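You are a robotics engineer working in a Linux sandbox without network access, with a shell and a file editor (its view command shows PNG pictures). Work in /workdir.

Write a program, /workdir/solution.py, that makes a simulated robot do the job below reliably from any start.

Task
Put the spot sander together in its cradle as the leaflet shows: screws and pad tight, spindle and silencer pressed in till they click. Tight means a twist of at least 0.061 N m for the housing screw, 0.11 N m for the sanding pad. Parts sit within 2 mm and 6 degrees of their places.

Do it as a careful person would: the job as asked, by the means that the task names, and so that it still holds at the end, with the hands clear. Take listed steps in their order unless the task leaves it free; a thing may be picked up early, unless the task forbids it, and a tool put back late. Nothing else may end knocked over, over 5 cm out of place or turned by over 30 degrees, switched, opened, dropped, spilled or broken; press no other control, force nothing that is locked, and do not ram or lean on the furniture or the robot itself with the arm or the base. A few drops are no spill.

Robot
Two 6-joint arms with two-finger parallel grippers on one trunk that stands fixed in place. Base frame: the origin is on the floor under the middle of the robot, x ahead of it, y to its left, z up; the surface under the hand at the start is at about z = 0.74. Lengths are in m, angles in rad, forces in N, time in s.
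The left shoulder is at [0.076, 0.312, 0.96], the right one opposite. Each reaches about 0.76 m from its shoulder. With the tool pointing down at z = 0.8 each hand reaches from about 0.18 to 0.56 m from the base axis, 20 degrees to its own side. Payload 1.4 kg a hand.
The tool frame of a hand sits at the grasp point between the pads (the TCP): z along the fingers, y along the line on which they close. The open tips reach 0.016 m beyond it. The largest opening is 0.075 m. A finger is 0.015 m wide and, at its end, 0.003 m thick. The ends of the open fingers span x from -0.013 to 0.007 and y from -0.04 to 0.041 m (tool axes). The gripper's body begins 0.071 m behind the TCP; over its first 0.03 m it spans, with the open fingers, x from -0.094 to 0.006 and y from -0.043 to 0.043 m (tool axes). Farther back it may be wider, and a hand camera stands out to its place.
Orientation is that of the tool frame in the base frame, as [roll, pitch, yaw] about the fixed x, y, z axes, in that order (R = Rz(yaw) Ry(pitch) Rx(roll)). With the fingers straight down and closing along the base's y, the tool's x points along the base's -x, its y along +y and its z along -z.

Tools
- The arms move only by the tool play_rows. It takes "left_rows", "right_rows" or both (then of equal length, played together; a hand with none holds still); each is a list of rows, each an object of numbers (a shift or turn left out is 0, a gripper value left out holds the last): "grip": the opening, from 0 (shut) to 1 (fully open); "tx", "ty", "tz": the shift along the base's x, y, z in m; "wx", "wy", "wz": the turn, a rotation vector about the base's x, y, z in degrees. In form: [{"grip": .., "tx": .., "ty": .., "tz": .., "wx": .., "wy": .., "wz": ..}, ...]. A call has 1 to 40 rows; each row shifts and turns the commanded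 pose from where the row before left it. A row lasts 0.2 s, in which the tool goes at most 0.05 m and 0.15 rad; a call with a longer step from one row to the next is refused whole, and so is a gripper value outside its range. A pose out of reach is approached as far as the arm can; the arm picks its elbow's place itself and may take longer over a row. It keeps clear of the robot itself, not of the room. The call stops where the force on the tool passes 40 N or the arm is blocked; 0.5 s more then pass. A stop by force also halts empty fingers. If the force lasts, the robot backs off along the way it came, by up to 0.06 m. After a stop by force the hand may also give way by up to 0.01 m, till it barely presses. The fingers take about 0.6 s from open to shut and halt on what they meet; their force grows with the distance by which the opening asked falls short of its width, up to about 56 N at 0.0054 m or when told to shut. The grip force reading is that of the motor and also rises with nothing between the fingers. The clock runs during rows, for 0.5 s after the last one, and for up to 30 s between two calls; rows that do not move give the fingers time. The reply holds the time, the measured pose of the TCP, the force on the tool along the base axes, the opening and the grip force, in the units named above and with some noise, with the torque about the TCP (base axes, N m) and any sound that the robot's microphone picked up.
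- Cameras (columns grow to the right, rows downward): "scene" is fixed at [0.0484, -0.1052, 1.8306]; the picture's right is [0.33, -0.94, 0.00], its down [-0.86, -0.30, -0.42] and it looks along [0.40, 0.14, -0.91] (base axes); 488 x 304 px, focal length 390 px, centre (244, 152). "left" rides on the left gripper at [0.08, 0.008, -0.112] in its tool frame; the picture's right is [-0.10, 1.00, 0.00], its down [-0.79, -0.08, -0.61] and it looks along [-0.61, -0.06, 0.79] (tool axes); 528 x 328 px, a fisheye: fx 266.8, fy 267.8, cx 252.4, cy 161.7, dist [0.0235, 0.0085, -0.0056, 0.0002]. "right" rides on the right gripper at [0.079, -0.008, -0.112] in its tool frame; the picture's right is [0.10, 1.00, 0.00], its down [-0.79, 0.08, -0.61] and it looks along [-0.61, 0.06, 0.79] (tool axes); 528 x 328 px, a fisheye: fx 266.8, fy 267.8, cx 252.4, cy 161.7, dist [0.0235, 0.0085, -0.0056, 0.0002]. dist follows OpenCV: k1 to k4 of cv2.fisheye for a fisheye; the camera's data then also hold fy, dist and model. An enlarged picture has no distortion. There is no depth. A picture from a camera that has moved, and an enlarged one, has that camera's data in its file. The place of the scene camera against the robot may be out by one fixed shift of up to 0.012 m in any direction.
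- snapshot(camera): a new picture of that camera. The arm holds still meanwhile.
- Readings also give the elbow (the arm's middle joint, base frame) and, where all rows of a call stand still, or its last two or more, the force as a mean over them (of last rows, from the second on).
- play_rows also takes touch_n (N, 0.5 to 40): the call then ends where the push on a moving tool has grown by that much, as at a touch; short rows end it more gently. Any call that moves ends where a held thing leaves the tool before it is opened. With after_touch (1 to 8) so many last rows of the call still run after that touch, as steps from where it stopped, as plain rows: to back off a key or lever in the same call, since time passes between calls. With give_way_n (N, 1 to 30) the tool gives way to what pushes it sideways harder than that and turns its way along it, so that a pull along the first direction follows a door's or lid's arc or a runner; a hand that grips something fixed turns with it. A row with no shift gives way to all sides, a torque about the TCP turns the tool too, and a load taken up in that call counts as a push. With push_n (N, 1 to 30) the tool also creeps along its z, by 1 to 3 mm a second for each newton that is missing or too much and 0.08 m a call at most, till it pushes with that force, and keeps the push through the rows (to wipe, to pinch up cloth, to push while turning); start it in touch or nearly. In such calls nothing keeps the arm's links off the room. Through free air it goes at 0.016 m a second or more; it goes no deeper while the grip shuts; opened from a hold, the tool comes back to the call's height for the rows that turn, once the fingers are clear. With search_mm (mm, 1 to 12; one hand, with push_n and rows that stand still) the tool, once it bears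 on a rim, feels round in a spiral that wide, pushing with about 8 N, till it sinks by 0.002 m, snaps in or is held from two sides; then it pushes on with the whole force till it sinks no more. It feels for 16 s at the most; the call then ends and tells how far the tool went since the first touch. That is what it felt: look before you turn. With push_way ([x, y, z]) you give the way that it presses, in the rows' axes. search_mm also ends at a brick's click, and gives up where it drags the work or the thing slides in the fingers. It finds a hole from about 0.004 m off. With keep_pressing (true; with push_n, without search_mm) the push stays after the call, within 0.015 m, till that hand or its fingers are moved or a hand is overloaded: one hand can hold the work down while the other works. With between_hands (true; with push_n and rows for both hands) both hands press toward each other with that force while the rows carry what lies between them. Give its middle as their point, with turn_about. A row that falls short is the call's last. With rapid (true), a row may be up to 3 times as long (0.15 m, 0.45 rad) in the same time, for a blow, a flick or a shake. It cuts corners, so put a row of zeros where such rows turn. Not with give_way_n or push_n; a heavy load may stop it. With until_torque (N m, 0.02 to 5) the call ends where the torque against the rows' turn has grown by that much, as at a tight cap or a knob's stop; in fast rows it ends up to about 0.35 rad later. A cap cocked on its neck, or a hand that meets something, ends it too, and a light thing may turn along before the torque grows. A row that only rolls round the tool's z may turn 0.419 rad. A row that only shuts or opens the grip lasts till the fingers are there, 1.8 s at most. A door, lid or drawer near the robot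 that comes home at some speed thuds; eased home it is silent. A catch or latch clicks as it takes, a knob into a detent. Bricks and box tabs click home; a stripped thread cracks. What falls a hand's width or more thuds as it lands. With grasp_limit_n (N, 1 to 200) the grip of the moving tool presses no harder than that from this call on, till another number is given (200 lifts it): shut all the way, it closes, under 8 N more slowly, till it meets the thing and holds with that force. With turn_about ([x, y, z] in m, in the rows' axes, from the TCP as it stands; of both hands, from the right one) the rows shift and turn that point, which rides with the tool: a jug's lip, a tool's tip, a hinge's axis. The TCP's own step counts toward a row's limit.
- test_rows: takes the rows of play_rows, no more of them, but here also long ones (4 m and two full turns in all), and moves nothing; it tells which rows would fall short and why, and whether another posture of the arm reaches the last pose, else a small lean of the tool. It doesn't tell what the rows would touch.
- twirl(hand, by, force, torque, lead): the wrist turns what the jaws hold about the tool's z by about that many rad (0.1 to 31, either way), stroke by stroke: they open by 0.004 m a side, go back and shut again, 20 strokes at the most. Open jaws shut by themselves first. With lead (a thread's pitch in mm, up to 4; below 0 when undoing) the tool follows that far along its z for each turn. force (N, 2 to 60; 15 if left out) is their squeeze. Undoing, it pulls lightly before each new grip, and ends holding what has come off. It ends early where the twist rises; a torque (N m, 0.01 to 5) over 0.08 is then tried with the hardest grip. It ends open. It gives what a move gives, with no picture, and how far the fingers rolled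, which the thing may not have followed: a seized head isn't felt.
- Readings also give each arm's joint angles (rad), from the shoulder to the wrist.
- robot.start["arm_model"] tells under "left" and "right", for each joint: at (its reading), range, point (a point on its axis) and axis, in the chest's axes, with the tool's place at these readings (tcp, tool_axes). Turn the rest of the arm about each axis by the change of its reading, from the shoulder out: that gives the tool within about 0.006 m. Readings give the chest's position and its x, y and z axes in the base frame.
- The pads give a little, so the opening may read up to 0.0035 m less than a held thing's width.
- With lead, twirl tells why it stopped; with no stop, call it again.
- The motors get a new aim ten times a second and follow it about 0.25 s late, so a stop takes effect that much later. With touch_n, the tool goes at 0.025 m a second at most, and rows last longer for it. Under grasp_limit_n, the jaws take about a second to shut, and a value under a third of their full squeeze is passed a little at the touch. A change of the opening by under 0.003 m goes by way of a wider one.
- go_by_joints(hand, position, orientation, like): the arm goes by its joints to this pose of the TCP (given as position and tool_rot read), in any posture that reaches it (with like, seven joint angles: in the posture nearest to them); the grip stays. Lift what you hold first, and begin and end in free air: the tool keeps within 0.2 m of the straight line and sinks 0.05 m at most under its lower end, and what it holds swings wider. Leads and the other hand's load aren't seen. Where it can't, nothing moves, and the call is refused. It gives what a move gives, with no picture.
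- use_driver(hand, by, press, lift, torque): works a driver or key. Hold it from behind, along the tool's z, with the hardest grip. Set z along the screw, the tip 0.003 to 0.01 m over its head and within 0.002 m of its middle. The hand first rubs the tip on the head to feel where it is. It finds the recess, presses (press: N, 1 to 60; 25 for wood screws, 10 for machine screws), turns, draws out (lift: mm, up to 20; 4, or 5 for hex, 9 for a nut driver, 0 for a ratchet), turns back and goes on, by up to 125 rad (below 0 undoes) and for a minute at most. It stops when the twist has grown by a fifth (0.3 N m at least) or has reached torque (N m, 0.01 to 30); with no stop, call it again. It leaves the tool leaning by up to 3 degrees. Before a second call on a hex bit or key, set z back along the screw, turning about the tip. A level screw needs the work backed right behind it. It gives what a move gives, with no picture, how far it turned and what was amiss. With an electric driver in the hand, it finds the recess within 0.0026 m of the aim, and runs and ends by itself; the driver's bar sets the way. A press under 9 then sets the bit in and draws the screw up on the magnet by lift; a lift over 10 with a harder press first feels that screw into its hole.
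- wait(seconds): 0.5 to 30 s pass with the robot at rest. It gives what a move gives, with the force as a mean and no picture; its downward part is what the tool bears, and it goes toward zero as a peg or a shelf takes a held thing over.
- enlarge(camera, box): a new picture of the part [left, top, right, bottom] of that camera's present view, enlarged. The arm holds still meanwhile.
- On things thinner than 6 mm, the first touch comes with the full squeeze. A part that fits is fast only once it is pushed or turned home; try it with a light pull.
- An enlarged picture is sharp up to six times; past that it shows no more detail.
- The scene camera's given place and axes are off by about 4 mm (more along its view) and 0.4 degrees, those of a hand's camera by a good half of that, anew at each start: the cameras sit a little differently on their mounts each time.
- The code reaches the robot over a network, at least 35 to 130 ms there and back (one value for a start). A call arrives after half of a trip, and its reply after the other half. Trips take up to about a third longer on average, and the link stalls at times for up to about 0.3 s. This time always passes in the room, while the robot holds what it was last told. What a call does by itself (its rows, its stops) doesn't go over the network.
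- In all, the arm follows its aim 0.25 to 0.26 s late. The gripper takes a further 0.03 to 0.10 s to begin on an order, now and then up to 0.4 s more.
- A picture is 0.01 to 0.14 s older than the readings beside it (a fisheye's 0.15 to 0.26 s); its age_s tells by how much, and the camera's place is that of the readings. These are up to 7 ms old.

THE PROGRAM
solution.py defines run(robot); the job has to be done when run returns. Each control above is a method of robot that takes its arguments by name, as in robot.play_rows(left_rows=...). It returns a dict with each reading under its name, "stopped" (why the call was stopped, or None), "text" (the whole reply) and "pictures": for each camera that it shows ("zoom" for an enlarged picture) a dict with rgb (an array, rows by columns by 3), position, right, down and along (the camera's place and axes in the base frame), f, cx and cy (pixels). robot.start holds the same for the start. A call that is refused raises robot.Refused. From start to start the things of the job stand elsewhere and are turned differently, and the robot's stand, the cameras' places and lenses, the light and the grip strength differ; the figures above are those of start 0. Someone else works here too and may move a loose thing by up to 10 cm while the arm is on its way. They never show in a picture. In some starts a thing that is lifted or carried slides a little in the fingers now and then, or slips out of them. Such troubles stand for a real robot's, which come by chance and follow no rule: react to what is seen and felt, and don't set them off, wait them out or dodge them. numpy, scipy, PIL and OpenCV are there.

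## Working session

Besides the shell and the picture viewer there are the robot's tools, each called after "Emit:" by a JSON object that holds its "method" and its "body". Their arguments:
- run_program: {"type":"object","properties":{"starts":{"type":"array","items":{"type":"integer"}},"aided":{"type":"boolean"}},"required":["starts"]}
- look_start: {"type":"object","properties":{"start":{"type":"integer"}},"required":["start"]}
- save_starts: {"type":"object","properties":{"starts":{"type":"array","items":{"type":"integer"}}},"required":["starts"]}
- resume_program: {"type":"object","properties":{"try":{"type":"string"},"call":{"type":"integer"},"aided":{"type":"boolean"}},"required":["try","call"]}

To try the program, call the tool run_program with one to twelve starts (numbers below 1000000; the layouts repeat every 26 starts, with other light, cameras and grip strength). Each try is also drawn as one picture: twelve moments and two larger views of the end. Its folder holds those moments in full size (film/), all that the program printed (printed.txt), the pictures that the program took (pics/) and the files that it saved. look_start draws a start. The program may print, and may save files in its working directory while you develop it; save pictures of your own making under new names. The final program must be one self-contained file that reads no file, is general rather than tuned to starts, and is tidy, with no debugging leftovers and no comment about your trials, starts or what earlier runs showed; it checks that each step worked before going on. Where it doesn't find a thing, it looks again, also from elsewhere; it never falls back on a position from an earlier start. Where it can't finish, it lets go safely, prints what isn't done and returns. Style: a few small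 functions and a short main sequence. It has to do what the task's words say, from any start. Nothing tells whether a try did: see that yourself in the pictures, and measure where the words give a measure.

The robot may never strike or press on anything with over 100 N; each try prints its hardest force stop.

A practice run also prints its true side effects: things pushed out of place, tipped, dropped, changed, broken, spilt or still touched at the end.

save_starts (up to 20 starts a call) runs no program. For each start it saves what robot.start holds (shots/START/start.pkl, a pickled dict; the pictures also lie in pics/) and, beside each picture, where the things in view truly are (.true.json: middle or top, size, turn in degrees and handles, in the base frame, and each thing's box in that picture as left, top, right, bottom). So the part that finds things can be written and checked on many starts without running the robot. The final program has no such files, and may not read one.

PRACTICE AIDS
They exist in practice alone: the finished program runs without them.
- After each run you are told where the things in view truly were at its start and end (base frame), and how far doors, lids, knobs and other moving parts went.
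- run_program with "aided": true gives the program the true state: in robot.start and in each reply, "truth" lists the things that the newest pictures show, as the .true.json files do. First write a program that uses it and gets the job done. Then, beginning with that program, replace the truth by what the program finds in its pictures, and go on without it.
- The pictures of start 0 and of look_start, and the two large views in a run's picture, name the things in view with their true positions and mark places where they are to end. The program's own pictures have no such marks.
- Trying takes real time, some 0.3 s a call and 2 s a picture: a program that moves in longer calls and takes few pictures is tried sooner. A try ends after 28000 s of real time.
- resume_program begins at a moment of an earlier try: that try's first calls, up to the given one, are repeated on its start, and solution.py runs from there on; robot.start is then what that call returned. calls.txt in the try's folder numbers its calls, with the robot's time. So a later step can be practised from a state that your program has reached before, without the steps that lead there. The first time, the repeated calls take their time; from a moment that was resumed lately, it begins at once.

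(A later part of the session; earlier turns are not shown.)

```bash
cd /workdir; cat src/a_kin.py src/b_shape.py
```

```text
from collections import namedtuple

import numpy as np
import cv2
from scipy.spatial import ConvexHull
from scipy.spatial.transform import Rotation

MM = 0.001
DEG = np.pi / 180
TABLE = 0.74
UP = np.array([0.0, 0.0, 1.0])


# ---------------------------------------------------------------- poses

def pose(p=(0, 0, 0), R=np.eye(3)):
    T = np.eye(4)
    T[:3, :3], T[:3, 3] = R, p
    return T


def rot(v):
    return cv2.Rodrigues(np.asarray(v, float))[0]


def rotvec(R):
    return Rotation.from_matrix(R[:3, :3]).as_rotvec()


def flat(x=0.0, y=0.0, z=0.0, yaw=0.0):
    return pose((x, y, z), rot((0, 0, yaw)))


def inv(T):
    return pose(-T[:3, :3].T @ T[:3, 3], T[:3, :3].T)


def carry(T, points):
    """Points in the frame of a pose, or of each of many poses, as points in the outer frame."""
    return np.asarray(points) @ T[..., :3, :3].swapaxes(-1, -2) + (T[:3, 3] if T.ndim == 2 else T[..., None, :3, 3])


def shifted(T, by):
    T = T.copy()
    T[..., :3, 3] += by
    return T


def nudged(T, d):
    """T shifted by d[:3] and turned about its own origin by d[3:]."""
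    return pose(T[:3, 3] + d[:3], rot(d[3:]) @ T[:3, :3])


def gap(A, B):
    """The nudge that takes A to B."""
    return np.r_[B[:3, 3] - A[:3, 3], rotvec(B[:3, :3] @ A[:3, :3].T)]


def yaw_of(T):
    return np.arctan2(T[1, 0] - T[0, 1], T[0, 0] + T[1, 1])


def wrap(a, period=2 * np.pi):
    return (a + period / 2) % period - period / 2


def unit(v):
    return v / np.maximum(np.linalg.norm(v, axis=-1, keepdims=True), 1e-12)


def tool(p, heading, lean):
    """Fingers down and closing level, their tips leant forward toward the heading."""
    return pose(p, rot((0, 0, heading)) @ rot((0, np.pi - lean, 0)))


# ---------------------------------------------------------------- the arm's linkage

SHOULDER = {'left': np.array([0.06, 0.3, 0.96]), 'right': np.array([0.06, -0.3, 0.96])}
UPPER, FORE, FORE_BEND, WRIST = 0.264, np.hypot(0.245, 0.06), np.arctan2(0.06, 0.245), 0.074
TCP_FROM_WRIST = np.array([0.044, 0.0, 0.1663])
LOW = np.array([-2.5, -1.535, 0.3, -1.535, -1.535, -2.059])
HIGH = np.array([2.5, 2.059, 3.054, 1.535, 1.535, 2.059])


def linkage(hand, q):
    """Tool pose, and a point and the axis of each joint."""
    R = rot((0, 0, q[0]))
    across = R[:, 1]
    shoulder = SHOULDER[hand] + 0.02 * R[:, 0]
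    elbow = shoulder + R @ [UPPER * np.sin(q[1]), 0, UPPER * np.cos(q[1])]
    slope = q[1] + q[2] - np.pi / 2
    fore = elbow + R @ [FORE * np.cos(slope - FORE_BEND), 0, -FORE * np.sin(slope - FORE_BEND)]
    R = R @ rot((0, slope + q[3], 0))
    wrist, swing = fore + WRIST * R[:, 0], R[:, 2]
    R = R @ rot((0, 0, q[4])) @ rot((0, np.pi / 2, 0)) @ rot((0, 0, q[5]))
    points = np.array([SHOULDER[hand], shoulder, elbow, fore, wrist, wrist])
    axes = np.array([UP, across, across, across, swing, R[:, 2]])
    return pose(wrist + R @ TCP_FROM_WRIST, R), points, axes


def forward(hand, q):
    return linkage(hand, q)[0]


def joints(hand, T):
    """Joint angles for tool poses; out of reach, the elbow's angle comes out under its range."""
    R = T[..., :3, :3]
    w = np.moveaxis(T[..., :3, 3] - R @ TCP_FROM_WRIST - SHOULDER[hand], -1, 0)
    turn = np.arctan2(w[1], w[0])
    c, s = np.cos(turn)[..., None], np.sin(turn)[..., None]
    ahead, aside = c * R[..., 0, :] + s * R[..., 1, :], c * R[..., 1, :] - s * R[..., 0, :]
    pitch, swing = np.arctan2(-R[..., 2, 2], ahead[..., 2]), np.arcsin(np.clip(aside[..., 2], -1, 1))
    out, up = np.hypot(w[0], w[1]) - 0.02 - WRIST * np.cos(pitch), w[2] + WRIST * np.sin(pitch)
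    cos = (out ** 2 + up ** 2 - UPPER ** 2 - FORE ** 2) / (2 * UPPER * FORE)
    bend = np.where(cos <= 1, np.arccos(np.clip(cos, -1, 1)), 1 - cos)
    lift = np.arctan2(out, up) - np.arctan2(FORE * np.sin(bend), UPPER + FORE * np.cos(bend))
    elbow = bend + FORE_BEND
    return np.stack([turn, lift, elbow, pitch + np.pi / 2 - lift - elbow, swing, np.arctan2(aside[..., 0], aside[..., 1])], -1)


def levers(q):
    """About how far out from each joint the weight beyond it hangs."""
    slope = q[..., 1] + q[..., 2] - np.pi / 2
    wrist = 0.12 * np.cos(slope + q[..., 3])
    elbow = wrist + FORE * np.cos(slope - FORE_BEND)
    none = 0 * wrist
    return np.stack([none, elbow + UPPER * np.sin(q[..., 1]), elbow, wrist, 0.05 * np.sin(q[..., 4]), none], -1)


def slack(q):
    """How far the nearest joint is from its end; negative out of reach."""
    return np.minimum(q - LOW, HIGH - q).min(-1)


# ---------------------------------------------------------------- shapes (built in mm, kept in m)

def polar(r, degrees):
    return r * np.cos(degrees * DEG), r * np.sin(degrees * DEG)


class Shape:
    """Solids and hollows for telling what hides what, and sample points along the edges."""

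    def __init__(self, step=1.5):
        self.step, self.solids, self.hollows, self.walls = step, [], [], []
        self.points, self.tangents, self.dark = np.zeros((0, 3)), np.zeros((0, 3)), np.zeros((0, 3))
        self.low, self.high = np.full(3, np.inf), np.full(3, -np.inf)

    def _solid(self, solid, corners):
        self.solids.append(solid)
        self.low, self.high = np.min([self.low, *np.multiply(corners, MM)], 0), np.max([self.high, *np.multiply(corners, MM)], 0)

    @property
    def middle(self):
        return (self.low + self.high) / 2

    @property
    def radius(self):
        return np.hypot((self.high - self.low)[:2].max(), (self.high - self.low)[2]) / 2

    def _edge(self, points, tangents, dark=0.0):
        self.points = np.vstack([self.points, points * MM])
        self.tangents = np.vstack([self.tangents, np.broadcast_to(tangents, points.shape)])
        self.dark = np.vstack([self.dark, np.broadcast_to(dark, points.shape)])
        return self

    def line(self, a, b, dark=0.0):
        a, b = np.array(a, float), np.array(b, float)
        length = np.linalg.norm(b - a)
        end = min(0.9, length / 4)
        along = np.linspace(end, length - end, max(2, int(length / self.step)))
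        return self._edge(a + np.outer(along / length, b - a), (b - a) / length, dark)

    def ring(self, r, z, at=(0, 0), dark=0, gaps=None):
        """A circle; dark is 1 where its inside is the darker side, -1 where its outside is."""
        a = np.linspace(0, 2 * np.pi, max(14, int(2 * np.pi * r / self.step)), endpoint=False)
        if gaps is not None:
            a = a[np.abs(wrap(a, gaps[0])) * r > gaps[1]]
        out = np.c_[np.cos(a), np.sin(a), 0 * a]
        return self._edge(out * r + [*at, z], np.cross(UP, out), -dark * out)

    def disc(self, r, z0, z1, at=(0, 0), rims=(0, 1), wall=True):
        self._solid(np.array([*at, r, z0, z1]) * MM, [(at[0] - r, at[1] - r, z0), (at[0] + r, at[1] + r, z1)])
        for k in rims:
            self.ring(r, (z0, z1)[k], at)
        if wall:
            self.walls += [np.array([*at, r, z]) * MM for z in np.linspace(z0 + 1, z1 - 1, max(2, int((z1 - z0) / self.step)))]
        return self

    def bore(self, r, z0, z1, at=(0, 0), rims=(1,), dark=0):
        self.hollows.append(np.array([*at, r, z0, z1]) * MM)
        for k in rims:
            self.ring(r, (z0, z1)[k], at, dark * k)
        return self

    def box(self, size, z0, z1, at=(0, 0), turn=0, edges='tsb', hollow=False):
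        R = rot((0, 0, turn * DEG))
        c = np.array([[-1, -1, 0], [1, -1, 0], [1, 1, 0], [-1, 1, 0]]) * [size[0] / 2, size[1] / 2, 0] @ R.T + [*at, 0]
        normals = np.vstack([R.T, -R.T])
        half = np.array([size[0], size[1], z1 - z0]) / 2
        planes = np.c_[normals, (normals @ [*at, (z0 + z1) / 2] + np.r_[half, half]) * MM]
        if hollow:
            self.hollows.append(planes)
        else:
            self._solid(planes, np.vstack([c + z0 * UP, c + z1 * UP]))
        for a, b in zip(c, np.roll(c, 1, 0)):
            for kind, p, q in (('t', a + z1 * UP, b + z1 * UP), ('s', a + z0 * UP, a + z1 * UP), ('b', a + z0 * UP, b + z0 * UP)):
                if kind in edges:
                    self.line(p, q)
        return self

    def hull(self, corners):
        planes = np.unique(ConvexHull(np.array(corners, float) * MM).equations.round(7), axis=0)
        self._solid(planes * [1, 1, 1, -1], corners)
        return self

    def outline(self, eye):
        """Edge points, their tangents and dark sides, with the round walls' outlines as seen from the eye."""
        P, D = [self.points], [self.tangents]
        if self.walls:
            w = np.array(self.walls)
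            to_eye = eye[:2] - w[:, :2]
            facing = np.arctan2(to_eye[:, 1], to_eye[:, 0])
            spread = np.arccos(np.minimum(w[:, 2] / np.linalg.norm(to_eye, axis=1), 1))
            for a in (facing + spread, facing - spread):
                P.append(np.c_[w[:, 0] + w[:, 2] * np.cos(a), w[:, 1] + w[:, 2] * np.sin(a), w[:, 3]])
                D.append(np.tile(UP, (len(w), 1)))
        P = np.vstack(P)
        return P, np.vstack(D), np.vstack([self.dark, np.zeros((len(P) - len(self.dark), 3))])

    def distance(self, points):
        """About how far each point lies outside the solids."""
        found = np.full(points.shape[:-1], np.inf)
        for s in self.solids:
            if s.ndim == 1:
                d = np.stack([np.hypot(points[..., 0] - s[0], points[..., 1] - s[1]) - s[2], s[3] - points[..., 2], points[..., 2] - s[4]], -1)
            else:
                d = points @ s[:, :3].T - s[:, 3]
            found = np.minimum(found, np.linalg.norm(np.maximum(d, 0), axis=-1) + np.minimum(d.max(-1), 0))
        return found

    def hides(self, points, eye, grow):
        """Which of the points the shape, grown by that much, hides from the eye."""
        rays = eye - points
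        hidden = np.zeros(len(points), bool)
        hollows = [passage(h, points, rays, max(-grow, 0) + 1e-5) for h in self.hollows]
        for solid in self.solids:
            a, b = passage(solid, points, rays, grow)
            a = np.maximum(a, 0)
            if (a < b).any():
                for _ in range(2):
                    for enter, leave in hollows:
                        a = np.where((enter <= a) & (a < leave), leave, a)
                hidden |= a < np.minimum(b, 1)
        return hidden


def passage(solid, points, rays, grow):
    """Where rays enter and leave an upright cylinder (x, y, r, z0, z1) or a body bounded by planes."""
    a, b = np.full(len(points), -np.inf), np.full(len(points), np.inf)
    if solid.ndim == 1:
        p, d = points[:, :2] - solid[:2], rays[:, :2]
        dd, pd = (d * d).sum(1) + 1e-18, (p * d).sum(1)
        root = np.sqrt(np.maximum(pd ** 2 - dd * ((p * p).sum(1) - (solid[2] + grow) ** 2), 0))
        a, b = (-pd - root) / dd, (-pd + root) / dd
        solid = np.array([[0, 0, 1, solid[4]], [0, 0, -1, -solid[3]]])
    speed = rays @ solid[:, :3].T + 1e-15
    t = (solid[:, 3] + grow - points @ solid[:, :3].T) / speed
    return (np.maximum(a, np.where(speed < 0, t, -np.inf).max(1)),
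            np.minimum(b, np.where(speed > 0, t, np.inf).min(1)))
```

```bash
cd /workdir; cat src/c_models.py src/d_vision.py
```

```text
# ---------------------------------------------------------------- the bench and the parts
# The bench frame stands on the table under the sander's axis, with the handle along -y.

PINS = [polar(23.5, a) for a in (30, 150)]
SCREW_HOLES = [polar(32.8, a) for a in (90, 210, 330)]
SILENCER_HOLE = (0, -66.05)


def cradle_shape():
    s = Shape(2.5).box((119.5, 169.6), 0, 11.1, (0, -15), edges='t')
    for side in (-1, 1):
        s.ring(3.9, 12.4, (48 * side, 58.2)).ring(3.9, 12.4, (48 * side, -88.4))
        s.box((13.7, 23.8), 12.5, 33.7, (21.63 * side, -68.05))
    for a in (90, 200, 340):
        s.box((15.74, 27.8), 12.5, 33.7, polar(46.65, a), a)
    return s


def head_shape():
    s = Shape(2.0).disc(38, 12, 38, rims=(1,), wall=False).bore(14.2, 35, 38, rims=(0, 1)).bore(6.45, 20, 35)
    for at in SCREW_HOLES:
        s.bore(2.5, 20, 38, at, dark=1)
    for at in PINS:
        s.disc(1.8, 38, 71, at, rims=())
    s.box((28, 46.8), 12, 36.6, (0, -60.5), edges='t').bore(5.26, 20, 36.6, SILENCER_HOLE, dark=1)
    return s.box((7.5, 7.2), 38, 45, (0, -34.5), edges='').box((18, 50), 14, 34, (0, -108), edges='')


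def pinned_shape(height):
    s = Shape().disc(27.9, 0, height)
    for at in PINS:
        s.bore(2.2, 0, height, at, dark=1)
    return s


def rotor_shape():
    s = Shape(1).disc(16, 2, 22, rims=()).disc(9, 0, 2, rims=(), wall=False).bore(6.33, 0, 22, dark=1)
    s.ring(16, 2, gaps=(72 * DEG, 2.4)).ring(16, 22, gaps=(72 * DEG, 2.4))
    for a in range(0, 360, 72):
        R = rot((0, 0, a * DEG))
        s.box((9, 3.56), 0, 22, polar(12.64, a), a, edges='', hollow=True)
        s.line(R @ [8.14, -1.78, 22], R @ [8.14, 1.78, 22], R[:, 0])
        for y in (-1.78, 1.78):
            s.line(R @ [8.14, y, 22], R @ [15.9, y, 22], -np.sign(y) * R[:, 1]).line(R @ [15.9, y, 2], R @ [15.9, y, 22])
    return s


def housing_shape():
    s = Shape(2).disc(38, 0, 44).disc(18, 44, 55.6).bore(6.63, 0, 55.6, dark=1).bore(28.3, -1, 40, rims=())
    for at in SCREW_HOLES:
        s.bore(2.44, 0, 44, at, dark=1)
    for side in (-1, 1):
        s.line((1.6 * side, -19, 44.1), (1.6 * side, -37.5, 44.1), (side, 0, 0))
    return s


CRADLE, HEAD = cradle_shape(), head_shape()
VANE_RACK = Shape(3).box((24, 170), 0, 13.7, (60, 240))
SCREW_RACK = Shape(3).box((40, 240), 0, 45, (-25, -300)).bore(6.5, 0, 45, (-25, -365), dark=1)
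PAD_RACK = Shape(3).box((36, 170), 0, 44.3, (80, -290))
HEX_KEY = Shape().box((30, 74), 104, 130, (79, -343), edges='').disc(5, 40, 110, (79, -343), rims=(), wall=False)
LEAFLET = Shape().hull([(x, y, z) for x, z in ((180, 0), (270, 285), (350, 0)) for y in (-290, 200)])

BEARING = Shape(1).disc(13.85, 0, 8).bore(6.6, 0, 8, rims=(0, 1)).ring(11.9, 8, dark=1).ring(8.6, 8, dark=-1)
BRONZE_PLATE = pinned_shape(8).bore(9.5, 0, 8)
GREY_PLATE = pinned_shape(8).bore(14.45, 3, 8, rims=(0, 1)).bore(6.75, 0, 3)
CYLINDER = pinned_shape(20).bore(18.86, 0, 20, (0, -2), rims=(0, 1))
ROTOR, HOUSING = rotor_shape(), housing_shape()
VANE = Shape(0.8).box((7.5, 2.9), 0, 19)
SCREW = Shape(0.8).disc(2.4, 0, 50.2, rims=()).disc(4, 50.2, 55)
SPINDLE = Shape().disc(6, 6, 62, rims=()).disc(4.5, 0, 6, rims=(), wall=False).disc(20, 62, 76).bore(4.5, 66, 76, dark=1)
SILENCER = Shape(1).disc(5, 0, 10, rims=()).disc(8, 10, 13.3).disc(6.95, 13.3, 28.5, rims=(1,))
PAD = Shape(2).disc(4, 0, 15, rims=()).disc(31, 15, 27)


# ---------------------------------------------------------------- the hand, in the tool frame

FINGER_SECTIONS = np.array([(16, 5.6, -4.5, 2.2), (3, 6.9, -14.6, 4.6), (-12, 7.6, -26, 7), (-25, 8.2, -37, 11.5),
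                            (-45, 9.2, -58, 19), (-60, 10, -94, 23)])


def finger_shape(side):
    """A finger with its pad at y = 0. A section is its z, the x of its two edges and its thickness."""
    s = Shape(1)
    corners = np.array([[(x, y * side, z) for x in (front, back) for y in (0, thick)] for z, front, back, thick in FINGER_SECTIONS])
    for a, b in zip(corners, corners[1:]):
        s.hull(np.vstack([a, b]))
    outer = np.array([(6.3, 3.18, 14.8), (6.9, 4.88, 3), (7.3, 6.05, -5), (7.6, 6.92, -12), (8.2, 11.45, -25)])
    inner = np.array([(5.6, 0.53, 16), (-4.5, 0.16, 16), (-23, 0.16, -8), (-36, 0.96, -25)])
    for points, dark in ((outer * (1, side, 1), -side), (inner * (1, side, 1), side)):
            s.line(a, b, (0, dark, 0))
    for _ in range(3):
        s.line((5.6, 0.3 * side, 16), (5.6, 1.3 * side, 16), -UP)
    return s


FINGERS = {side: finger_shape(side) for side in (-1, 1)}
PALM = Shape().box((112, 100), -78, -56, (-40, 0), edges='').disc(32, -200, -78, (-44, 0), rims=(), wall=False)
CAMERA = Shape().box((110, 40), -136, -102, (48, 0), edges='')
LINK = Shape().disc(55, -50, 50)


def fingers(width):
    return [(FINGERS[side], flat(y=side * width / 2)) for side in (-1, 1)]


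def finger_balls():
    """Balls (x, y, z, radius) that fill the finger on the +y side."""
    balls = []
    for z in (15, 13, 10.5, 8, 5, 2, -1, -4, -8, -12, -17, -22, -28, -35, -43, -52):
        front, back, thick = (np.interp(-z, -FINGER_SECTIONS[:, 0], FINGER_SECTIONS[:, k]) for k in (1, 2, 3))
        r = min(thick / 2, 5)
        for y in {r, thick - r}:
            balls += [(x, y, z, r) for x in np.linspace(front - r, back + r, int((front - back) / max(2.2, 1.3 * r)) + 1)]
    return np.array(balls) * MM


FINGER_BALLS = finger_balls()
PALM_BALLS = np.array([(x, y, -68, 12) for x in range(0, -91, -15) for y in range(-48, 49, 16)]
                      + [(x, 0, -122, 10) for x in range(-5, 76, 10)] + [(85, y, -118, 16) for y in (-8, 8)]
                      + [(-44, 0, z, 40) for z in (-110, -140, -170, -200)]) * MM


def hand_balls(width):
    finger = FINGER_BALLS + [0, width / 2, 0, 0]
    return np.vstack([finger, finger * [1, -1, 1, 1], PALM_BALLS])


# ---------------------------------------------------------------- fitting shapes to pictures

def camera_pose(picture):
    axes = np.array([picture['right'], picture['down'], picture['along']]).T
    return pose(picture['position'], Rotation.from_matrix(axes).as_matrix())


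class View:
    """An undistorted picture, its camera's pose, and what blocks its sight as (shape, pose, margin)."""

    def __init__(self, picture, T=None):
        self.rgb, self.f = picture['rgb'], picture['f']
        self.centre = np.array([picture['cx'], picture['cy']]) - 0.5
        self.T = camera_pose(picture) if T is None else T
        self.size = np.array(self.rgb.shape[1::-1])
        self.tone = cv2.GaussianBlur(np.log(self.rgb.astype(np.float32) + 25), (0, 0), 0.7)
        self.blockers = []

    def pixels(self, points):
        p = carry(inv(self.T), points)
        return p[..., :2] / np.maximum(p[..., 2:], 1e-3) * self.f + self.centre

    def rays(self, pixels):
        p = (np.asarray(pixels, float) - self.centre) / self.f
        return np.concatenate([p, np.ones_like(p[..., :1])], -1) @ self.T[:3, :3].T

    def inside(self, pixels, margin):
        return ((pixels > margin) & (pixels < self.size - 1 - margin)).all(-1)

    def blocked(self, points, blockers):
        hidden = np.zeros(len(points), bool)
        for shape, T, grow in blockers:
            back = inv(T)
            hidden |= shape.hides(carry(back, points), carry(back, self.T[:3, 3]), grow)
        return hidden

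    def edges(self, group, T, margin=3):
        """The edge samples of a group of (shape, pose) at T that this view should show, in T's frame."""
        placed = [(shape, T @ at, -0.12 * MM) for shape, at in group]
        found = []
        for shape, at in group:
            P, D, dark = shape.outline(carry(inv(T @ at), self.T[:3, 3]))
            found.append(np.stack([carry(at, P), D @ at[:3, :3].T, dark @ at[:3, :3].T], 1))
        found = np.vstack(found)
        found = found[self.inside(self.pixels(carry(T, found[:, 0])), margin)]
        return found[~self.blocked(carry(T, found[:, 0]), placed + self.blockers)]

    def project(self, samples, T):
        """Pixels of edge samples, their normals (toward the dark side, if known) and whether that is known."""
        X = carry(T, samples[:, 0])
        uv = self.pixels(X)
        along = unit(self.pixels(X + 1e-4 * samples[:, 1] @ T[:3, :3].T) - uv)
        normal = np.c_[-along[:, 1], along[:, 0]]
        side = np.sign(((self.pixels(X + 1e-4 * samples[:, 2] @ T[:3, :3].T) - uv) * normal).sum(1).round(9))
        return uv, normal * np.where(side == 0, 1, side)[:, None], side != 0

    def sample(self, image, pixels):
        pixels = pixels.astype(np.float32)
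        return cv2.remap(image, pixels[..., 0], pixels[..., 1], cv2.INTER_LINEAR, borderMode=cv2.BORDER_REPLICATE)

    def nearest_edges(self, uv, normal, signed, reach):
        """For each sample, the offset along its normal of the likeliest edge, and that edge's clarity (0 to 1)."""
        steps = np.arange(-np.ceil(reach) - 2, np.ceil(reach) + 3)
        line = uv[:, None] + steps[:, None] * normal[:, None]
        along = np.c_[normal[:, 1], -normal[:, 0]][:, None]
        tone = sum(self.sample(self.tone, line + k * along) for k in (-1.5, 0, 1.5)) / 3
        slope = tone[:, 2:] - tone[:, :-2]
        strength = np.linalg.norm(slope, axis=2)
        strength *= ~(signed[:, None] & (slope.sum(2) > 0))
        left, mid, right = strength[:, :-2], strength[:, 1:-1], strength[:, 2:]
        offset = steps[2:-2] + 0.5 * (left - right) / np.minimum(left - 2 * mid + right, -1e-6)
        clarity = np.where((mid >= left) & (mid > right) & (mid > FAINT_EDGE), mid / (mid + CLEAR_EDGE), 0)
        best = (clarity * np.exp(-0.7 * np.minimum(offset / reach, 9) ** 2)).argmax(1)[:, None]
        clarity = np.take_along_axis(clarity, best, 1)[:, 0]
        return np.where(clarity > 0, np.take_along_axis(offset, best, 1)[:, 0], 99), clarity

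    def edge_maps(self):
        """How clearly an edge runs through each pixel, for eight directions, at half size."""
        if not hasattr(self, 'maps'):
            half = cv2.resize(self.tone, None, fx=0.5, fy=0.5, interpolation=cv2.INTER_AREA)
            gx, gy = cv2.Sobel(half, -1, 1, 0) / 4, cv2.Sobel(half, -1, 0, 1) / 4
            whole = np.sqrt((gx ** 2 + gy ** 2).sum(2)) + 1e-6
            self.maps = []
            for a in np.arange(8) * np.pi / 8:
                part = np.linalg.norm(gx * np.cos(a) + gy * np.sin(a), axis=2).astype(np.float32)
                self.maps.append(cv2.GaussianBlur((part / whole) ** 6 * whole ** 2 / (whole ** 2 + 0.02), (0, 0), 0.8))
        return self.maps


FAINT_EDGE, CLEAR_EDGE = 0.035, 0.12


def best_shifts(view, group, T, reach, count=1):
    """The shifts in the picture, up to reach pixels, that lay most of the group's edges on edges."""
    samples = view.edges(group, T, -reach / 2)
    if len(samples) < 10:
        return [np.zeros(2)]
    uv, normal, _ = view.project(samples[::1 + len(samples) // 500], T)
    r = int(reach / 2) + 1
    pad = 2 * r + 1
    maps = [np.pad(m, pad, constant_values=0.15) for m in view.edge_maps()]
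    bins = np.round(np.arctan2(normal[:, 1], normal[:, 0]) * 8 / np.pi).astype(int) % 8
    score = np.zeros((2 * r + 1, 2 * r + 1), np.float32)
    for (x, y), k in zip(np.round(uv / 2 - 0.25).astype(int) + pad, bins):
        score += maps[k][y - r:y + r + 1, x - r:x + r + 1]
    peaks = np.argwhere(score == cv2.dilate(score, np.ones((7, 7))))
    return 2.0 * (peaks[np.argsort(-score[tuple(peaks.T)])[:count], ::-1] - r)


def swung(view, T, shift):
    """T turned about the camera so that it moves by that shift in the picture."""
    eye = view.T[:3, 3]
    at = np.clip(view.pixels(T[:3, 3]), 0, view.size)
    a, b = unit(view.rays([at, at + shift]))
    R = rot(np.cross(a, b))
    return pose(eye + R @ (T[:3, 3] - eye), R @ T[:3, :3])


def doubt(shift, turn):
    """The covariance of a pose that is known to so many mm and degrees."""
    return np.diag(np.r_[np.broadcast_to(shift, 3) * MM, np.broadcast_to(turn, 3) * DEG] ** 2)


Fit = namedtuple('Fit', 'T cov match count')


def fit(views, group, T, cov, reaches=(8, 5, 3, 2), prior=None):
    """Refines the pose of a group of shapes on the edges in the views. match is the share of edges found."""
    prior, stiffness = T if prior is None else prior, np.linalg.inv(cov)
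    H, hits = stiffness, np.zeros(0)
    for k, reach in enumerate(reaches):
        if k in (0, len(reaches) - 2):
            seen = [(view, view.edges(group, T)) for view in views]
            seen = [(view, samples) for view, samples in seen if len(samples) > 3]
        if not seen:
            break
        rows, offsets, clarity = [], [], []
        for view, samples in seen:
            uv, normal, signed = view.project(samples, T)
            offset, clear = view.nearest_edges(uv, normal, signed, reach)
            X = carry(T, samples[:, 0])
            p = carry(inv(view.T), X)
            pull = np.c_[normal, -(normal * p[:, :2]).sum(1) / p[:, 2]] * view.f / p[:, 2:] @ view.T[:3, :3].T
            rows.append(np.c_[pull, np.cross(X - T[:3, 3], pull)])
            offsets.append(offset)
            clarity.append(clear)
        J, offset, clarity = np.vstack(rows), np.concatenate(offsets), np.concatenate(clarity)
        d, home = np.zeros(6), gap(T, prior)
        for width in (1.0, 0.6, 0.4, 0.35):
            w = clarity / (1 + ((offset - J @ d) / (width * reach)) ** 2) ** 2 / EDGE_NOISE ** 2
            H = J.T @ (J * w[:, None]) + stiffness
            d = np.linalg.solve(H, J.T @ (w * offset) + stiffness @ home)
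        hits = np.exp(-0.5 * (offset - J @ d) ** 2) * np.minimum(clarity * 2, 1)
        T = nudged(T, d)
    return Fit(T, np.linalg.inv(H), hits.mean() if len(hits) else 0.0, len(hits))


EDGE_NOISE = 1.5


def best_turn(view, group, T, period):
    """T turned about its own z to where the group's holes, slots and marks show best."""
    def score(turned):
        samples = marks[~view.blocked(carry(turned, marks[:, 0]), view.blockers)]
        if len(samples) == 0:
            return 0
        offset, clarity = view.nearest_edges(*view.project(samples, turned), 4)
        return (clarity * np.exp(-0.5 * (offset / 2.5) ** 2)).sum() / (len(samples) + 0.2 * len(marks))
    shape = group[0][0]
    marks = np.stack([shape.points, shape.tangents, shape.dark], 1)
    marks = marks[shape.dark.any(1) & (np.hypot(*shape.points[:, :2].T) > 7.5 * MM)]
    return max((T @ flat(yaw=a) for a in np.arange(0, period, 1.5 * DEG)), key=score)


def search(view, group, T, cov, reach, period=0, enough=0.8):
    """The best fit of a group within reach (m) of T, at any turn if it has a period."""
    pixels = min(reach * view.f / np.linalg.norm(T[:3, 3] - view.T[:3, 3]), 260)
    best = None
    for shift in best_shifts(view, group, T, pixels, 4):
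        start = pose(swung(view, T, shift)[:3, 3], T[:3, :3])
        found = fit([view], group, start, cov, (12, 8, 5, 3, 2))
        for _ in range(2 if period else 0):
            found = fit([view], group, best_turn(view, group, found.T, period), cov, (8, 5, 3, 2))
        if best is None or found.match > best.match:
            best = found
        if best.match > enough:
            break
    return best
```

```bash
cd /workdir; cat src/e_arm.py src/f_plan.py src/g_bench.py
```

```text
# ---------------------------------------------------------------- an arm and where its hand truly is

class Trouble(Exception):
    """A step did not work."""


class Calibration:
    """A Kalman filter for the errors of an arm's readings.

    Its state: for each joint an offset, a passing error, a gain, a sag and a backlash; then the place of
    the base in the bench frame and a turn of the camera on its mount.
    """
    PASSING = np.array([1.5, 1.5, 2.5, 4, 2.5, 4]) * 1e-3
    USUAL = np.array([0, 0.9, 1.5, 0.6, 0, 0])
    BACKLASH = np.array([2.9, 1.5, 1.8, 2, 2, 2.4]) * 1e-3

    def __init__(self, hand, base):
        self.hand, self.lash = hand, np.zeros(6)
        self.x = np.r_[np.zeros(12), [-0.025] * 6, np.zeros(6), -self.BACKLASH, base, np.zeros(3)]
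        self.P = np.diag(np.r_[[0.05] * 6, self.PASSING, [0.012] * 6, 0, [0.05] * 4, 0, [0.0007] * 6,
                               0.008, 0.008, 0.004, [0.004] * 3] ** 2)

    @property
    def base(self):
        return self.x[30:33]

    def terms(self, q, lash):
        return np.ones(6), np.ones(6), q - self.USUAL, levers(q), self.lash if lash is None else lash

    def true_joints(self, q, lash=None):
        return q + sum(term * x for term, x in zip(self.terms(q, lash), self.x[:30].reshape(5, 6)))

    def true_pose(self, q):
        return shifted(forward(self.hand, self.true_joints(q)), self.base)

    def read_joints(self, T, lash=None):
        """What the joints read with the tool truly at T."""
        true = q = joints(self.hand, shifted(T, -self.base))
        for _ in range(3):
            q = q + true - self.true_joints(q, lash)
        return q

    def lash_after(self, change):
        return np.clip(self.lash + change / self.BACKLASH, -1, 1)

    def moved(self, change):
        self.lash = self.lash_after(change)
        keep = np.ones(len(self.x))
        keep[6:12] = np.exp(-np.linalg.norm(change) / 0.4 - 0.02)
        self.x, self.P = self.x * keep, self.P * np.outer(keep, keep)
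        self.P[6:12, 6:12] += np.diag((1 - keep[6:12] ** 2) * self.PASSING ** 2)

    def effect(self, q, camera, p):
        """How each state shifts and turns what the camera places at p."""
        _, points, axes = linkage(self.hand, self.true_joints(q))
        about_joints = np.vstack([np.cross(axes, p - points - self.base).T, axes.T])
        about_camera = np.vstack([np.cross(camera[:3, :3].T, p - camera[:3, 3]).T, camera[:3, :3]])
        return np.hstack([*(about_joints * term for term in self.terms(q, None)), np.eye(6, 3), about_camera])

    def correct(self, q, camera, seen, known, cov):
        """Learns from a fit of a thing whose pose is known to cov, and returns the thing's likeliest pose."""
        H = self.effect(q, camera, seen.T[:3, 3])
        weight = np.linalg.inv(H @ self.P @ H.T + 2 * seen.cov + doubt(0.1, 0.1) + cov)
        miss, gain = gap(seen.T, known), self.P @ H.T @ weight
        self.x, self.P = self.x + gain @ miss, self.P - gain @ H @ self.P
        return nudged(known, -cov @ weight @ miss)


def fisheye_pixel(picture, d):
    off_axis = np.hypot(d[0], d[1])
    a = np.arctan2(off_axis, d[2])
    r = a * np.polyval([*picture['dist'][::-1], 1], a * a) / max(off_axis, 1e-9)
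    return np.array([picture['cx'] + picture['f'] * r * d[0], picture['cy'] + picture['fy'] * r * d[1]])


class Arm:
    FRICTION = np.array([2.8, 6, 6, 5, 4, 4.5]) * 1e-3

    def __init__(self, robot, hand, base):
        self.robot, self.hand, self.model = robot, hand, Calibration(hand, base)
        self.q, self.held, self.in_hand = None, None, None
        self.take(robot.start)
        self.aim = forward(hand, self.q)
        self.lens = self.mount = inv(self.aim) @ camera_pose(robot.start['pictures'][hand])
        self.optics = {k: robot.start['pictures'][hand][k] for k in ('f', 'fy', 'cx', 'cy', 'dist')}

    def take(self, reply):
        h = self.hand
        q = joints(h, pose(reply[h + '_position'], Rotation.from_euler('xyz', reply[h + '_tool_rot']).as_matrix()))
        if self.q is not None:
            self.model.moved(q - self.q)
        self.q, self.width, self.force = q, reply[h + '_grip_width'], np.array(reply[h + '_contact_force'])
        return reply

    @property
    def T(self):
        return self.model.true_pose(self.q)

    @property
    def camera(self):
        return self.T @ self.lens @ pose(R=rot(self.model.x[33:]))

    def slack(self, T):
        q = self.model.read_joints(T)
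        return np.minimum(slack(q), slack(self.model.true_joints(q)))

    def bearing(self, p):
        """The direction in which the arm reaches out to p."""
        out = p - self.model.base - SHOULDER[self.hand]
        return np.arctan2(out[1], out[0])

    def play(self, aims, width=None, **options):
        """Plays a row for each commanded pose."""
        for first in range(0, len(aims), 40):
            rows = []
            for aim in aims[first:first + 40]:
                d = gap(self.aim, aim)
                shift, turn = d[:3].round(4), (d[3:] / DEG).round(1)
                self.aim = nudged(self.aim, np.r_[shift, turn * DEG])
                rows.append(dict(zip(('tx', 'ty', 'tz', 'wx', 'wy', 'wz'), np.r_[shift, turn].tolist())))
                if width is not None:
                    rows[-1]['grip'] = float(np.clip(width / WIDEST, 0, 1))
            reply = self.take(self.robot.play_rows(**{self.hand + '_rows': rows}, **options))
            if reply['stopped']:
                self.aim = forward(self.hand, self.q)
                break
        return reply

    def grip(self, width, **options):
        return self.play([self.aim], width, **options)

    def aims_through(self, poses, step):
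        """Commanded poses, at most a step apart, that lead the tool through the true poses despite the friction."""
        q, aim, aims = self.q, joints(self.hand, self.aim), []
        for T in poses:
            goal = self.model.read_joints(T, self.model.lash_after(self.model.read_joints(T) - q))
            lead = np.clip(aim - q + 2 * (goal - q), -self.FRICTION, self.FRICTION)
            aims += sweep(self.hand, aim, goal + lead, step)
            q, aim = goal, goal + lead
        return aims

    def go(self, *poses, step=0.04, width=None, **options):
        aims = self.aims_through(poses, step)
        return self.play(aims + aims[-1:], width, **options)

    def nudge(self, d):
        """Shifts and turns the commanded pose by d."""
        aims = sweep(self.hand, joints(self.hand, self.aim), joints(self.hand, nudged(self.aim, d)), 0.01)
        return self.play(aims + aims[-1:])

    def settle(self, T, within=0.7 * MM, height=2 * MM, tries=6):
        """Goes the last millimetres to T by the readings."""
        for _ in range(tries):
            miss = gap(self.T, T)
            if np.hypot(*miss[:2]) < within and abs(miss[2]) < height and np.linalg.norm(miss[3:]) < 1.2 * DEG:
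                return True
            self.nudge(miss * np.where(np.arange(6) == 2, 0.6, 0.9))
        return False

    def body(self):
        """The hand's shapes, each with its pose."""
        return [(shape, self.T @ at) for shape, at in fingers(self.width) + [(PALM, np.eye(4))]]

    def limbs(self):
        """The whole arm as obstacles to the other."""
        _, points, _ = linkage(self.hand, self.model.true_joints(self.q))
        line = [a + (b - a) * k for a, b in ((points[2], points[3]), (points[3], points[4])) for k in (0, 0.25, 0.5, 0.75)]
        return self.body() + [(CAMERA, self.T)] + [(LINK, pose(p + self.model.base)) for p in line]

    def look(self, p, radius):
        """An enlarged picture of the ball of that radius around p."""
        d = carry(inv(self.camera), p)
        half = np.clip(self.optics['f'] * radius / np.linalg.norm(d), 30, 150)
        middle = np.clip(fisheye_pixel(self.optics, d), half, np.array([528, 328]) - half)
        picture = self.robot.enlarge(camera=self.hand, box=np.r_[middle - half, middle + half].tolist())['pictures']['zoom']
        view = View(picture, self.camera)
        view.blockers = [(shape, T, 1.2 * MM) for shape, T in self.body()]
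        return view

    def learn(self, view, seen, known, cov=np.zeros((6, 6))):
        """Corrects the arm's errors, and the view's pose, by a fit in that view."""
        before = self.camera
        T = self.model.correct(self.q, view.T, seen, known, cov)
        change = self.camera @ inv(before)
        view.T = change @ view.T
        view.blockers = [(shape, change @ at, grow) for shape, at, grow in view.blockers]
        return T

    def find_fingers(self):
        """Places the camera against the open fingers."""
        view = self.look(carry(self.T, [0, 0, -0.003]), 0.058)
        view.T, view.blockers, group = self.mount, [], fingers(self.width)
        found = search(view, group, np.eye(4), doubt(5, 0.2), 0.009)
        if found.match > 0.6:
            self.lens = inv(found.T) @ self.mount
        return found.match > 0.6


WIDEST = 0.075


def sweep(hand, a, b, step):
    """Tool poses along the straight way between two sets of joint angles, at most a step apart."""
    count = 1
    while True:
        poses = [forward(hand, a + (b - a) * k / count) for k in range(count + 1)]
        gaps = np.array([gap(A, B) for A, B in zip(poses, poses[1:])])
        most = max(np.linalg.norm(gaps[:, :3], axis=1).max() / step, np.linalg.norm(gaps[:, 3:], axis=1).max() / 0.14)
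        if most <= 1:
            return poses[1:]
        count = int(count * most) + 1


# ---------------------------------------------------------------- parts, and the ways to hold them

LEANS = np.arange(-30, 55, 6) * DEG
HEADINGS = np.arange(0, 360, 4) * DEG


class Part:
    """A part, held across `width` with the fingertips `low` above its foot (mm).

    It looks the same after a turn by `period` (0 if round), and goes `depth` deep into its place.
    """

    def __init__(self, name, shape, width, low, period, goal, depth, T=None, leans=LEANS, headings=HEADINGS, inset=0):
        self.name, self.shape, self.period, self.goal, self.T = name, shape, period * DEG, goal, T
        self.width, self.low, self.depth, self.fitted = width * MM, low * MM, depth * MM, False
        self.grasps = np.array([[self.grasp(heading, lean, inset * MM) for heading in headings] for lean in leans])
        self.group = [(shape, np.eye(4))]

    def grasp(self, heading, lean, inset):
        """The tool's pose in the part's frame: the part's axis crosses the pads near their lowest corner."""
        aside = 2.8 * MM * np.clip(lean / (25 * DEG), -1, 1)
        height = self.low + (5 * MM - abs(aside)) * abs(np.sin(lean))
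        return tool(height * UP, heading, lean) @ flat(-0.55 * MM - aside, 0, inset - 0.016)

    def goals(self):
        """The poses in its place that are as good as each other."""
        return np.array([self.goal @ flat(yaw=a) for a in np.arange(0, 6.28, self.period or 4 * DEG)])

    def balls(self):
        """Balls that fill its round or boxed outline."""
        balls = []
        for s in self.shape.solids:
            r, z0, z1 = s[2:] if s.ndim == 1 else (self.shape.high[0], self.shape.low[2], self.shape.high[2])
            size = min(r, (z1 - z0) / 2, 4 * MM)
            for z in np.linspace(z0 + size, z1 - size, int((z1 - z0) / 0.008) + 1):
                for ring in {r - size, (r - size) / 2}:
                    balls += [(*polar(ring, a), z, size) for a in np.linspace(0, 360, int(ring / MM) + 1, endpoint=False)]
        return np.array(balls)


def clearance(poses, balls, obstacles, most=0.02):
    """For each tool pose, how far the balls stay from the obstacles, up to `most`."""
    points, found = carry(poses, balls[:, :3]), np.full(len(poses), most)
    low, high = points.min(1), points.max(1)
    for shape, T in obstacles:
        corners = carry(T, np.array(np.meshgrid(*zip(shape.low, shape.high))).reshape(3, -1).T)
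        a, b = corners.min(0) - most, corners.max(0) + most
        if ((low < b + 0.04) & (high > a - 0.04)).all(1).any():
            i, j = np.nonzero(((points > a - balls[:, 3:]) & (points < b + balls[:, 3:])).all(2))
            np.minimum.at(found, i, shape.distance(carry(inv(T), points[i, j])) - balls[j, 3])
    return found


def reach_ease(arm, tools, rise):
    """How easily the arm takes these tool poses, and the same a rise higher; minus infinity if it can't."""
    room = np.minimum(arm.slack(tools), arm.slack(shifted(tools, rise * UP)) + 0.02)
    q = arm.model.read_joints(tools)
    camera = carry(tools, [arm.lens[:3, 3]])[..., 0, 2]
    lean = np.arcsin(np.clip(-tools[..., 2, 0], -1, 1))
    ease = np.minimum(room, 0.35) / 0.35 - 0.5 * np.abs(lean - 12 * DEG) - 0.1 * np.abs(q[..., 5])
    return np.where((room > 0.06) & (camera > 0.028) & (np.abs(tools[..., 2, 1]) < 0.12), ease, -np.inf)


def hold_ease(arm, tools, width, rise, obstacles):
    """reach_ease, counting also how much room the hand has there and on its way up."""
    ease = reach_ease(arm, tools, rise)
    able = ease > -np.inf
    if able.any():
        room = np.min([clearance(shifted(tools[able], up * UP), hand_balls(w), obstacles, 7 * MM)
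                       for up, w in ((0, width), (0, width + OPENING), (0.015, width + OPENING), (0.035, width + OPENING))], 0)
        ease[able] += np.where(room > 0.3 * MM, 1.5 * np.sqrt(np.maximum(room, 0) / (7 * MM)) - 1.5, -np.inf)
    return ease


OPENING = 9 * MM


def any_turn(part, ease):
    """For each grasp, the best ease among the turns that leave the part looking the same."""
    steps = round(part.period / (2 * np.pi) * ease.shape[1]) or 1
    return np.max([np.roll(ease, k, 1) for k in range(0, ease.shape[1], steps)], 0)


def both(a, b):
    return np.minimum(a, b) + 0.2 * np.maximum(np.maximum(a, b), -9)


# ---------------------------------------------------------------- ways through the air

def raised(arm, T, height):
    """T lifted to that height, and drawn in toward the shoulder as far as the reach demands."""
    a = arm.bearing(T[:3, 3])
    poses = np.array([shifted(T, [-k * np.cos(a), -k * np.sin(a), height - T[2, 3]]) for k in np.arange(0, 0.2, 0.004)])
    room = arm.slack(poses)
    return poses[np.argmax(np.minimum(room, 0.04))]


def climb(arm, T, height):
    return [raised(arm, T, z) for z in np.linspace(T[2, 3], height, max(int((height - T[2, 3]) / 0.02 + 1.9), 0))[1:]]


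def route(arm, goal, balls, obstacles):
    """The lowest way to the goal that keeps clear: the poses of its climb, and those of its descent."""
    best = (-np.inf, [], [goal])
    for height in (0, 0.07, 0.1, 0.13, 0.16, 0.19, 0.23):
        up, down = climb(arm, arm.T, height), climb(arm, goal, height)[::-1] + [goal]
        q = joints(arm.hand, shifted(np.array([arm.T] + up + down), -arm.model.base))
        poses = shifted(np.array([T for a, b in zip(q, q[1:]) for T in sweep(arm.hand, a, b, 0.012)]), arm.model.base)
        poses = np.array([arm.T, *poses])
        room = clearance(poses, balls, obstacles)
        room = np.minimum(room, (carry(poses, balls[:, :3])[..., 2] - balls[:, 3]).min(1))
        gone = np.r_[0, np.cumsum(np.linalg.norm(np.diff(poses[:, :3, 3], axis=0), axis=1))]
        need = np.minimum(np.minimum(room[0] + 0.12 * gone, room[-1] + 0.12 * (gone[-1] - gone)) - 2.5 * MM, 0.015)
        best = max(best, ((room - need).min() - 0.002 * height, up, down), key=lambda way: way[0])
        if (room >= need).all():
            return up, down
    return best[1:]


# ---------------------------------------------------------------- the bench with its parts, and both arms

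def at(x, y, z, degrees=0):
    return flat(x * MM, y * MM, z * MM, degrees * DEG)


FIXTURES = [(shape, np.eye(4)) for shape in (CRADLE, HEAD, VANE_RACK, SCREW_RACK, PAD_RACK, HEX_KEY, LEAFLET)]


class Bench:
    def __init__(self, robot, origin):
        self.robot = robot
        self.arms = [Arm(robot, hand, -origin) for hand in ('left', 'right')]
        self.bearings = [Part('bearing', BEARING, 28, 2.8, 0, at(0, 0, z), depth) for z, depth in ((35, 3), (69, 5))]
        self.bronze = Part('bronze plate', BRONZE_PLATE, 56, 0.5, 360, at(0, 0, 38), 34)
        self.rotor = Part('rotor', ROTOR, 32, 12, 72, at(0, 0, 44, -90), 2)
        self.cylinder = Part('cylinder', CYLINDER, 56, 8, 360, at(0, 0, 46), 26)
        self.vanes = [Part('vane', VANE, 2.9, 11.5, 180, None, 20, at(60, 172 + 34 * k, 7), headings=(0, np.pi)) for k in range(5)]
        self.grey = Part('grey plate', GREY_PLATE, 56, 0.5, 360, at(0, 0, 66), 6)
        self.housing = Part('housing', HOUSING, 36, 45, 360, at(0, 0, 38), 39)
        self.screws = [Part('screw', SCREW, 8, 48.5, 0, at(*hole, 37.8), 44, at(-25, -200 - 32 * k, 9)) for k, hole in enumerate(SCREW_HOLES)]
        self.spindle = Part('spindle', SPINDLE, 40, 68, 0, at(0, 0, 32), 62, leans=np.arange(-30, 115, 6) * DEG, inset=5)
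        self.silencer = Part('silencer', SILENCER, 13.9, 18, 0, at(*SILENCER_HOLE, 26.6), 10, at(-25, -302, 36))
        self.pad = Part('pad', PAD, 62, 17, 0, at(0, 0, 99), 8, at(80, -245, 36))
        self.parts = [*self.bearings, self.bronze, self.rotor, self.cylinder, *self.vanes, self.grey, self.housing,
                      *self.screws, self.spindle, self.silencer, self.pad]

    def other(self, arm):
        return self.arms[arm is self.arms[0]]

    def obstacles(self, *left_out):
        held = [arm.held for arm in self.arms]
        return FIXTURES + [(p.shape, p.T) for p in self.parts if p.T is not None and p not in (*left_out, *held)]

    def sander(self):
        """The cradle and what is fitted in it so far."""
        return FIXTURES[:2] + [(p.shape, p.T) for p in self.parts if p.fitted]

    def travel(self, arm, goal, width=None):
        balls = hand_balls(max(arm.width, width or 0))
        if arm.held:
            own = arm.held.balls()
            balls = np.vstack([balls, np.c_[carry(arm.in_hand, own[:, :3]), own[:, 3]]])
        up, down = route(arm, goal, balls, self.obstacles() + self.other(arm).limbs())
        aims = arm.aims_through(up + up[-1:] + down[:1] * 2 + down[1:], 0.04)
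        reply = arm.play(aims + aims[-1:], width)
        if reply['stopped']:
            raise Trouble(f"the {arm.hand} arm was stopped on its way")

    def park(self, arm):
        side = 1 if arm.hand == 'left' else -1
        self.travel(arm, tool(np.array([0.29, 0.35 * side, 0.94]) + arm.model.base, 0.2 * side, 10 * DEG))

    def look(self, arm, p, radius, *subjects):
        """A view in which all but the subjects block the sight."""
        view = arm.look(p, radius)
        things = self.obstacles() + self.other(arm).body()
        things += [(a.held.shape, a.T @ a.in_hand) for a in self.arms if a.held]
        view.blockers += [(shape, T, 1.5 * MM) for shape, T in things if not any(shape is s and np.allclose(T, at) for s, at in subjects)]
        return view

    def viewpoint(self, arm, p, distance, offset=0.0, lean=10 * DEG):
        """The tool pose nearest to that lean from which the camera has p in sight, clear of the fingers."""
        for lean in np.arange(lean, 60 * DEG, 4 * DEG):
            T = tool((0, 0, 0), arm.bearing(p) + offset, lean)
            T = shifted(T, p - carry(T @ arm.lens, [0, -distance * np.sin(12 * DEG), distance * np.cos(12 * DEG)]))
            while clearance(T[None], hand_balls(WIDEST), self.obstacles())[0] < 0.015 or T[2, 3] < 0.04:
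                T = shifted(T, 0.01 * UP)
            if arm.slack(T) > 0.1:
                break
        return T

    def sight(self, arm, reach=0.006, radius=0.075):
        """Corrects the arm by a look at the sander; returns the view if the sander showed in it."""
        group = self.sander()
        view = self.look(arm, np.array([0, -0.005, 0.04]), radius, *group)
        found = search(view, group, np.eye(4), doubt(10, 3), reach, enough=0.7)
        if found.match < 0.5:
            return None
        arm.learn(view, found, np.eye(4))
        return view

    def locate(self, arm, part, reach, turned):
        """Finds a part that stands on the table within reach of where it was; tells whether it showed."""
        view = self.look(arm, carry(part.T, part.shape.middle), part.shape.radius + reach + 0.006, (part.shape, part.T))
        found = search(view, part.group, part.T, doubt(10, (3, 3, 10)), reach + 0.002, part.period if turned else 0)
        if found.match < 0.55:
            return False
        level = flat(*found.T[:2, 3], 0, yaw_of(found.T))
        part.T = arm.learn(view, found, level, doubt((100, 100, 0.2), (0.2, 0.2, 90)))
        return True

    def goal_ease(self, arm, part):
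        return any_turn(part, hold_ease(arm, part.goal @ part.grasps, part.width, part.depth + 0.008, self.obstacles(part)))

    def pick_ease(self, arm, part):
        return hold_ease(arm, part.T @ part.grasps, part.width, 0.02, self.obstacles(part))
```

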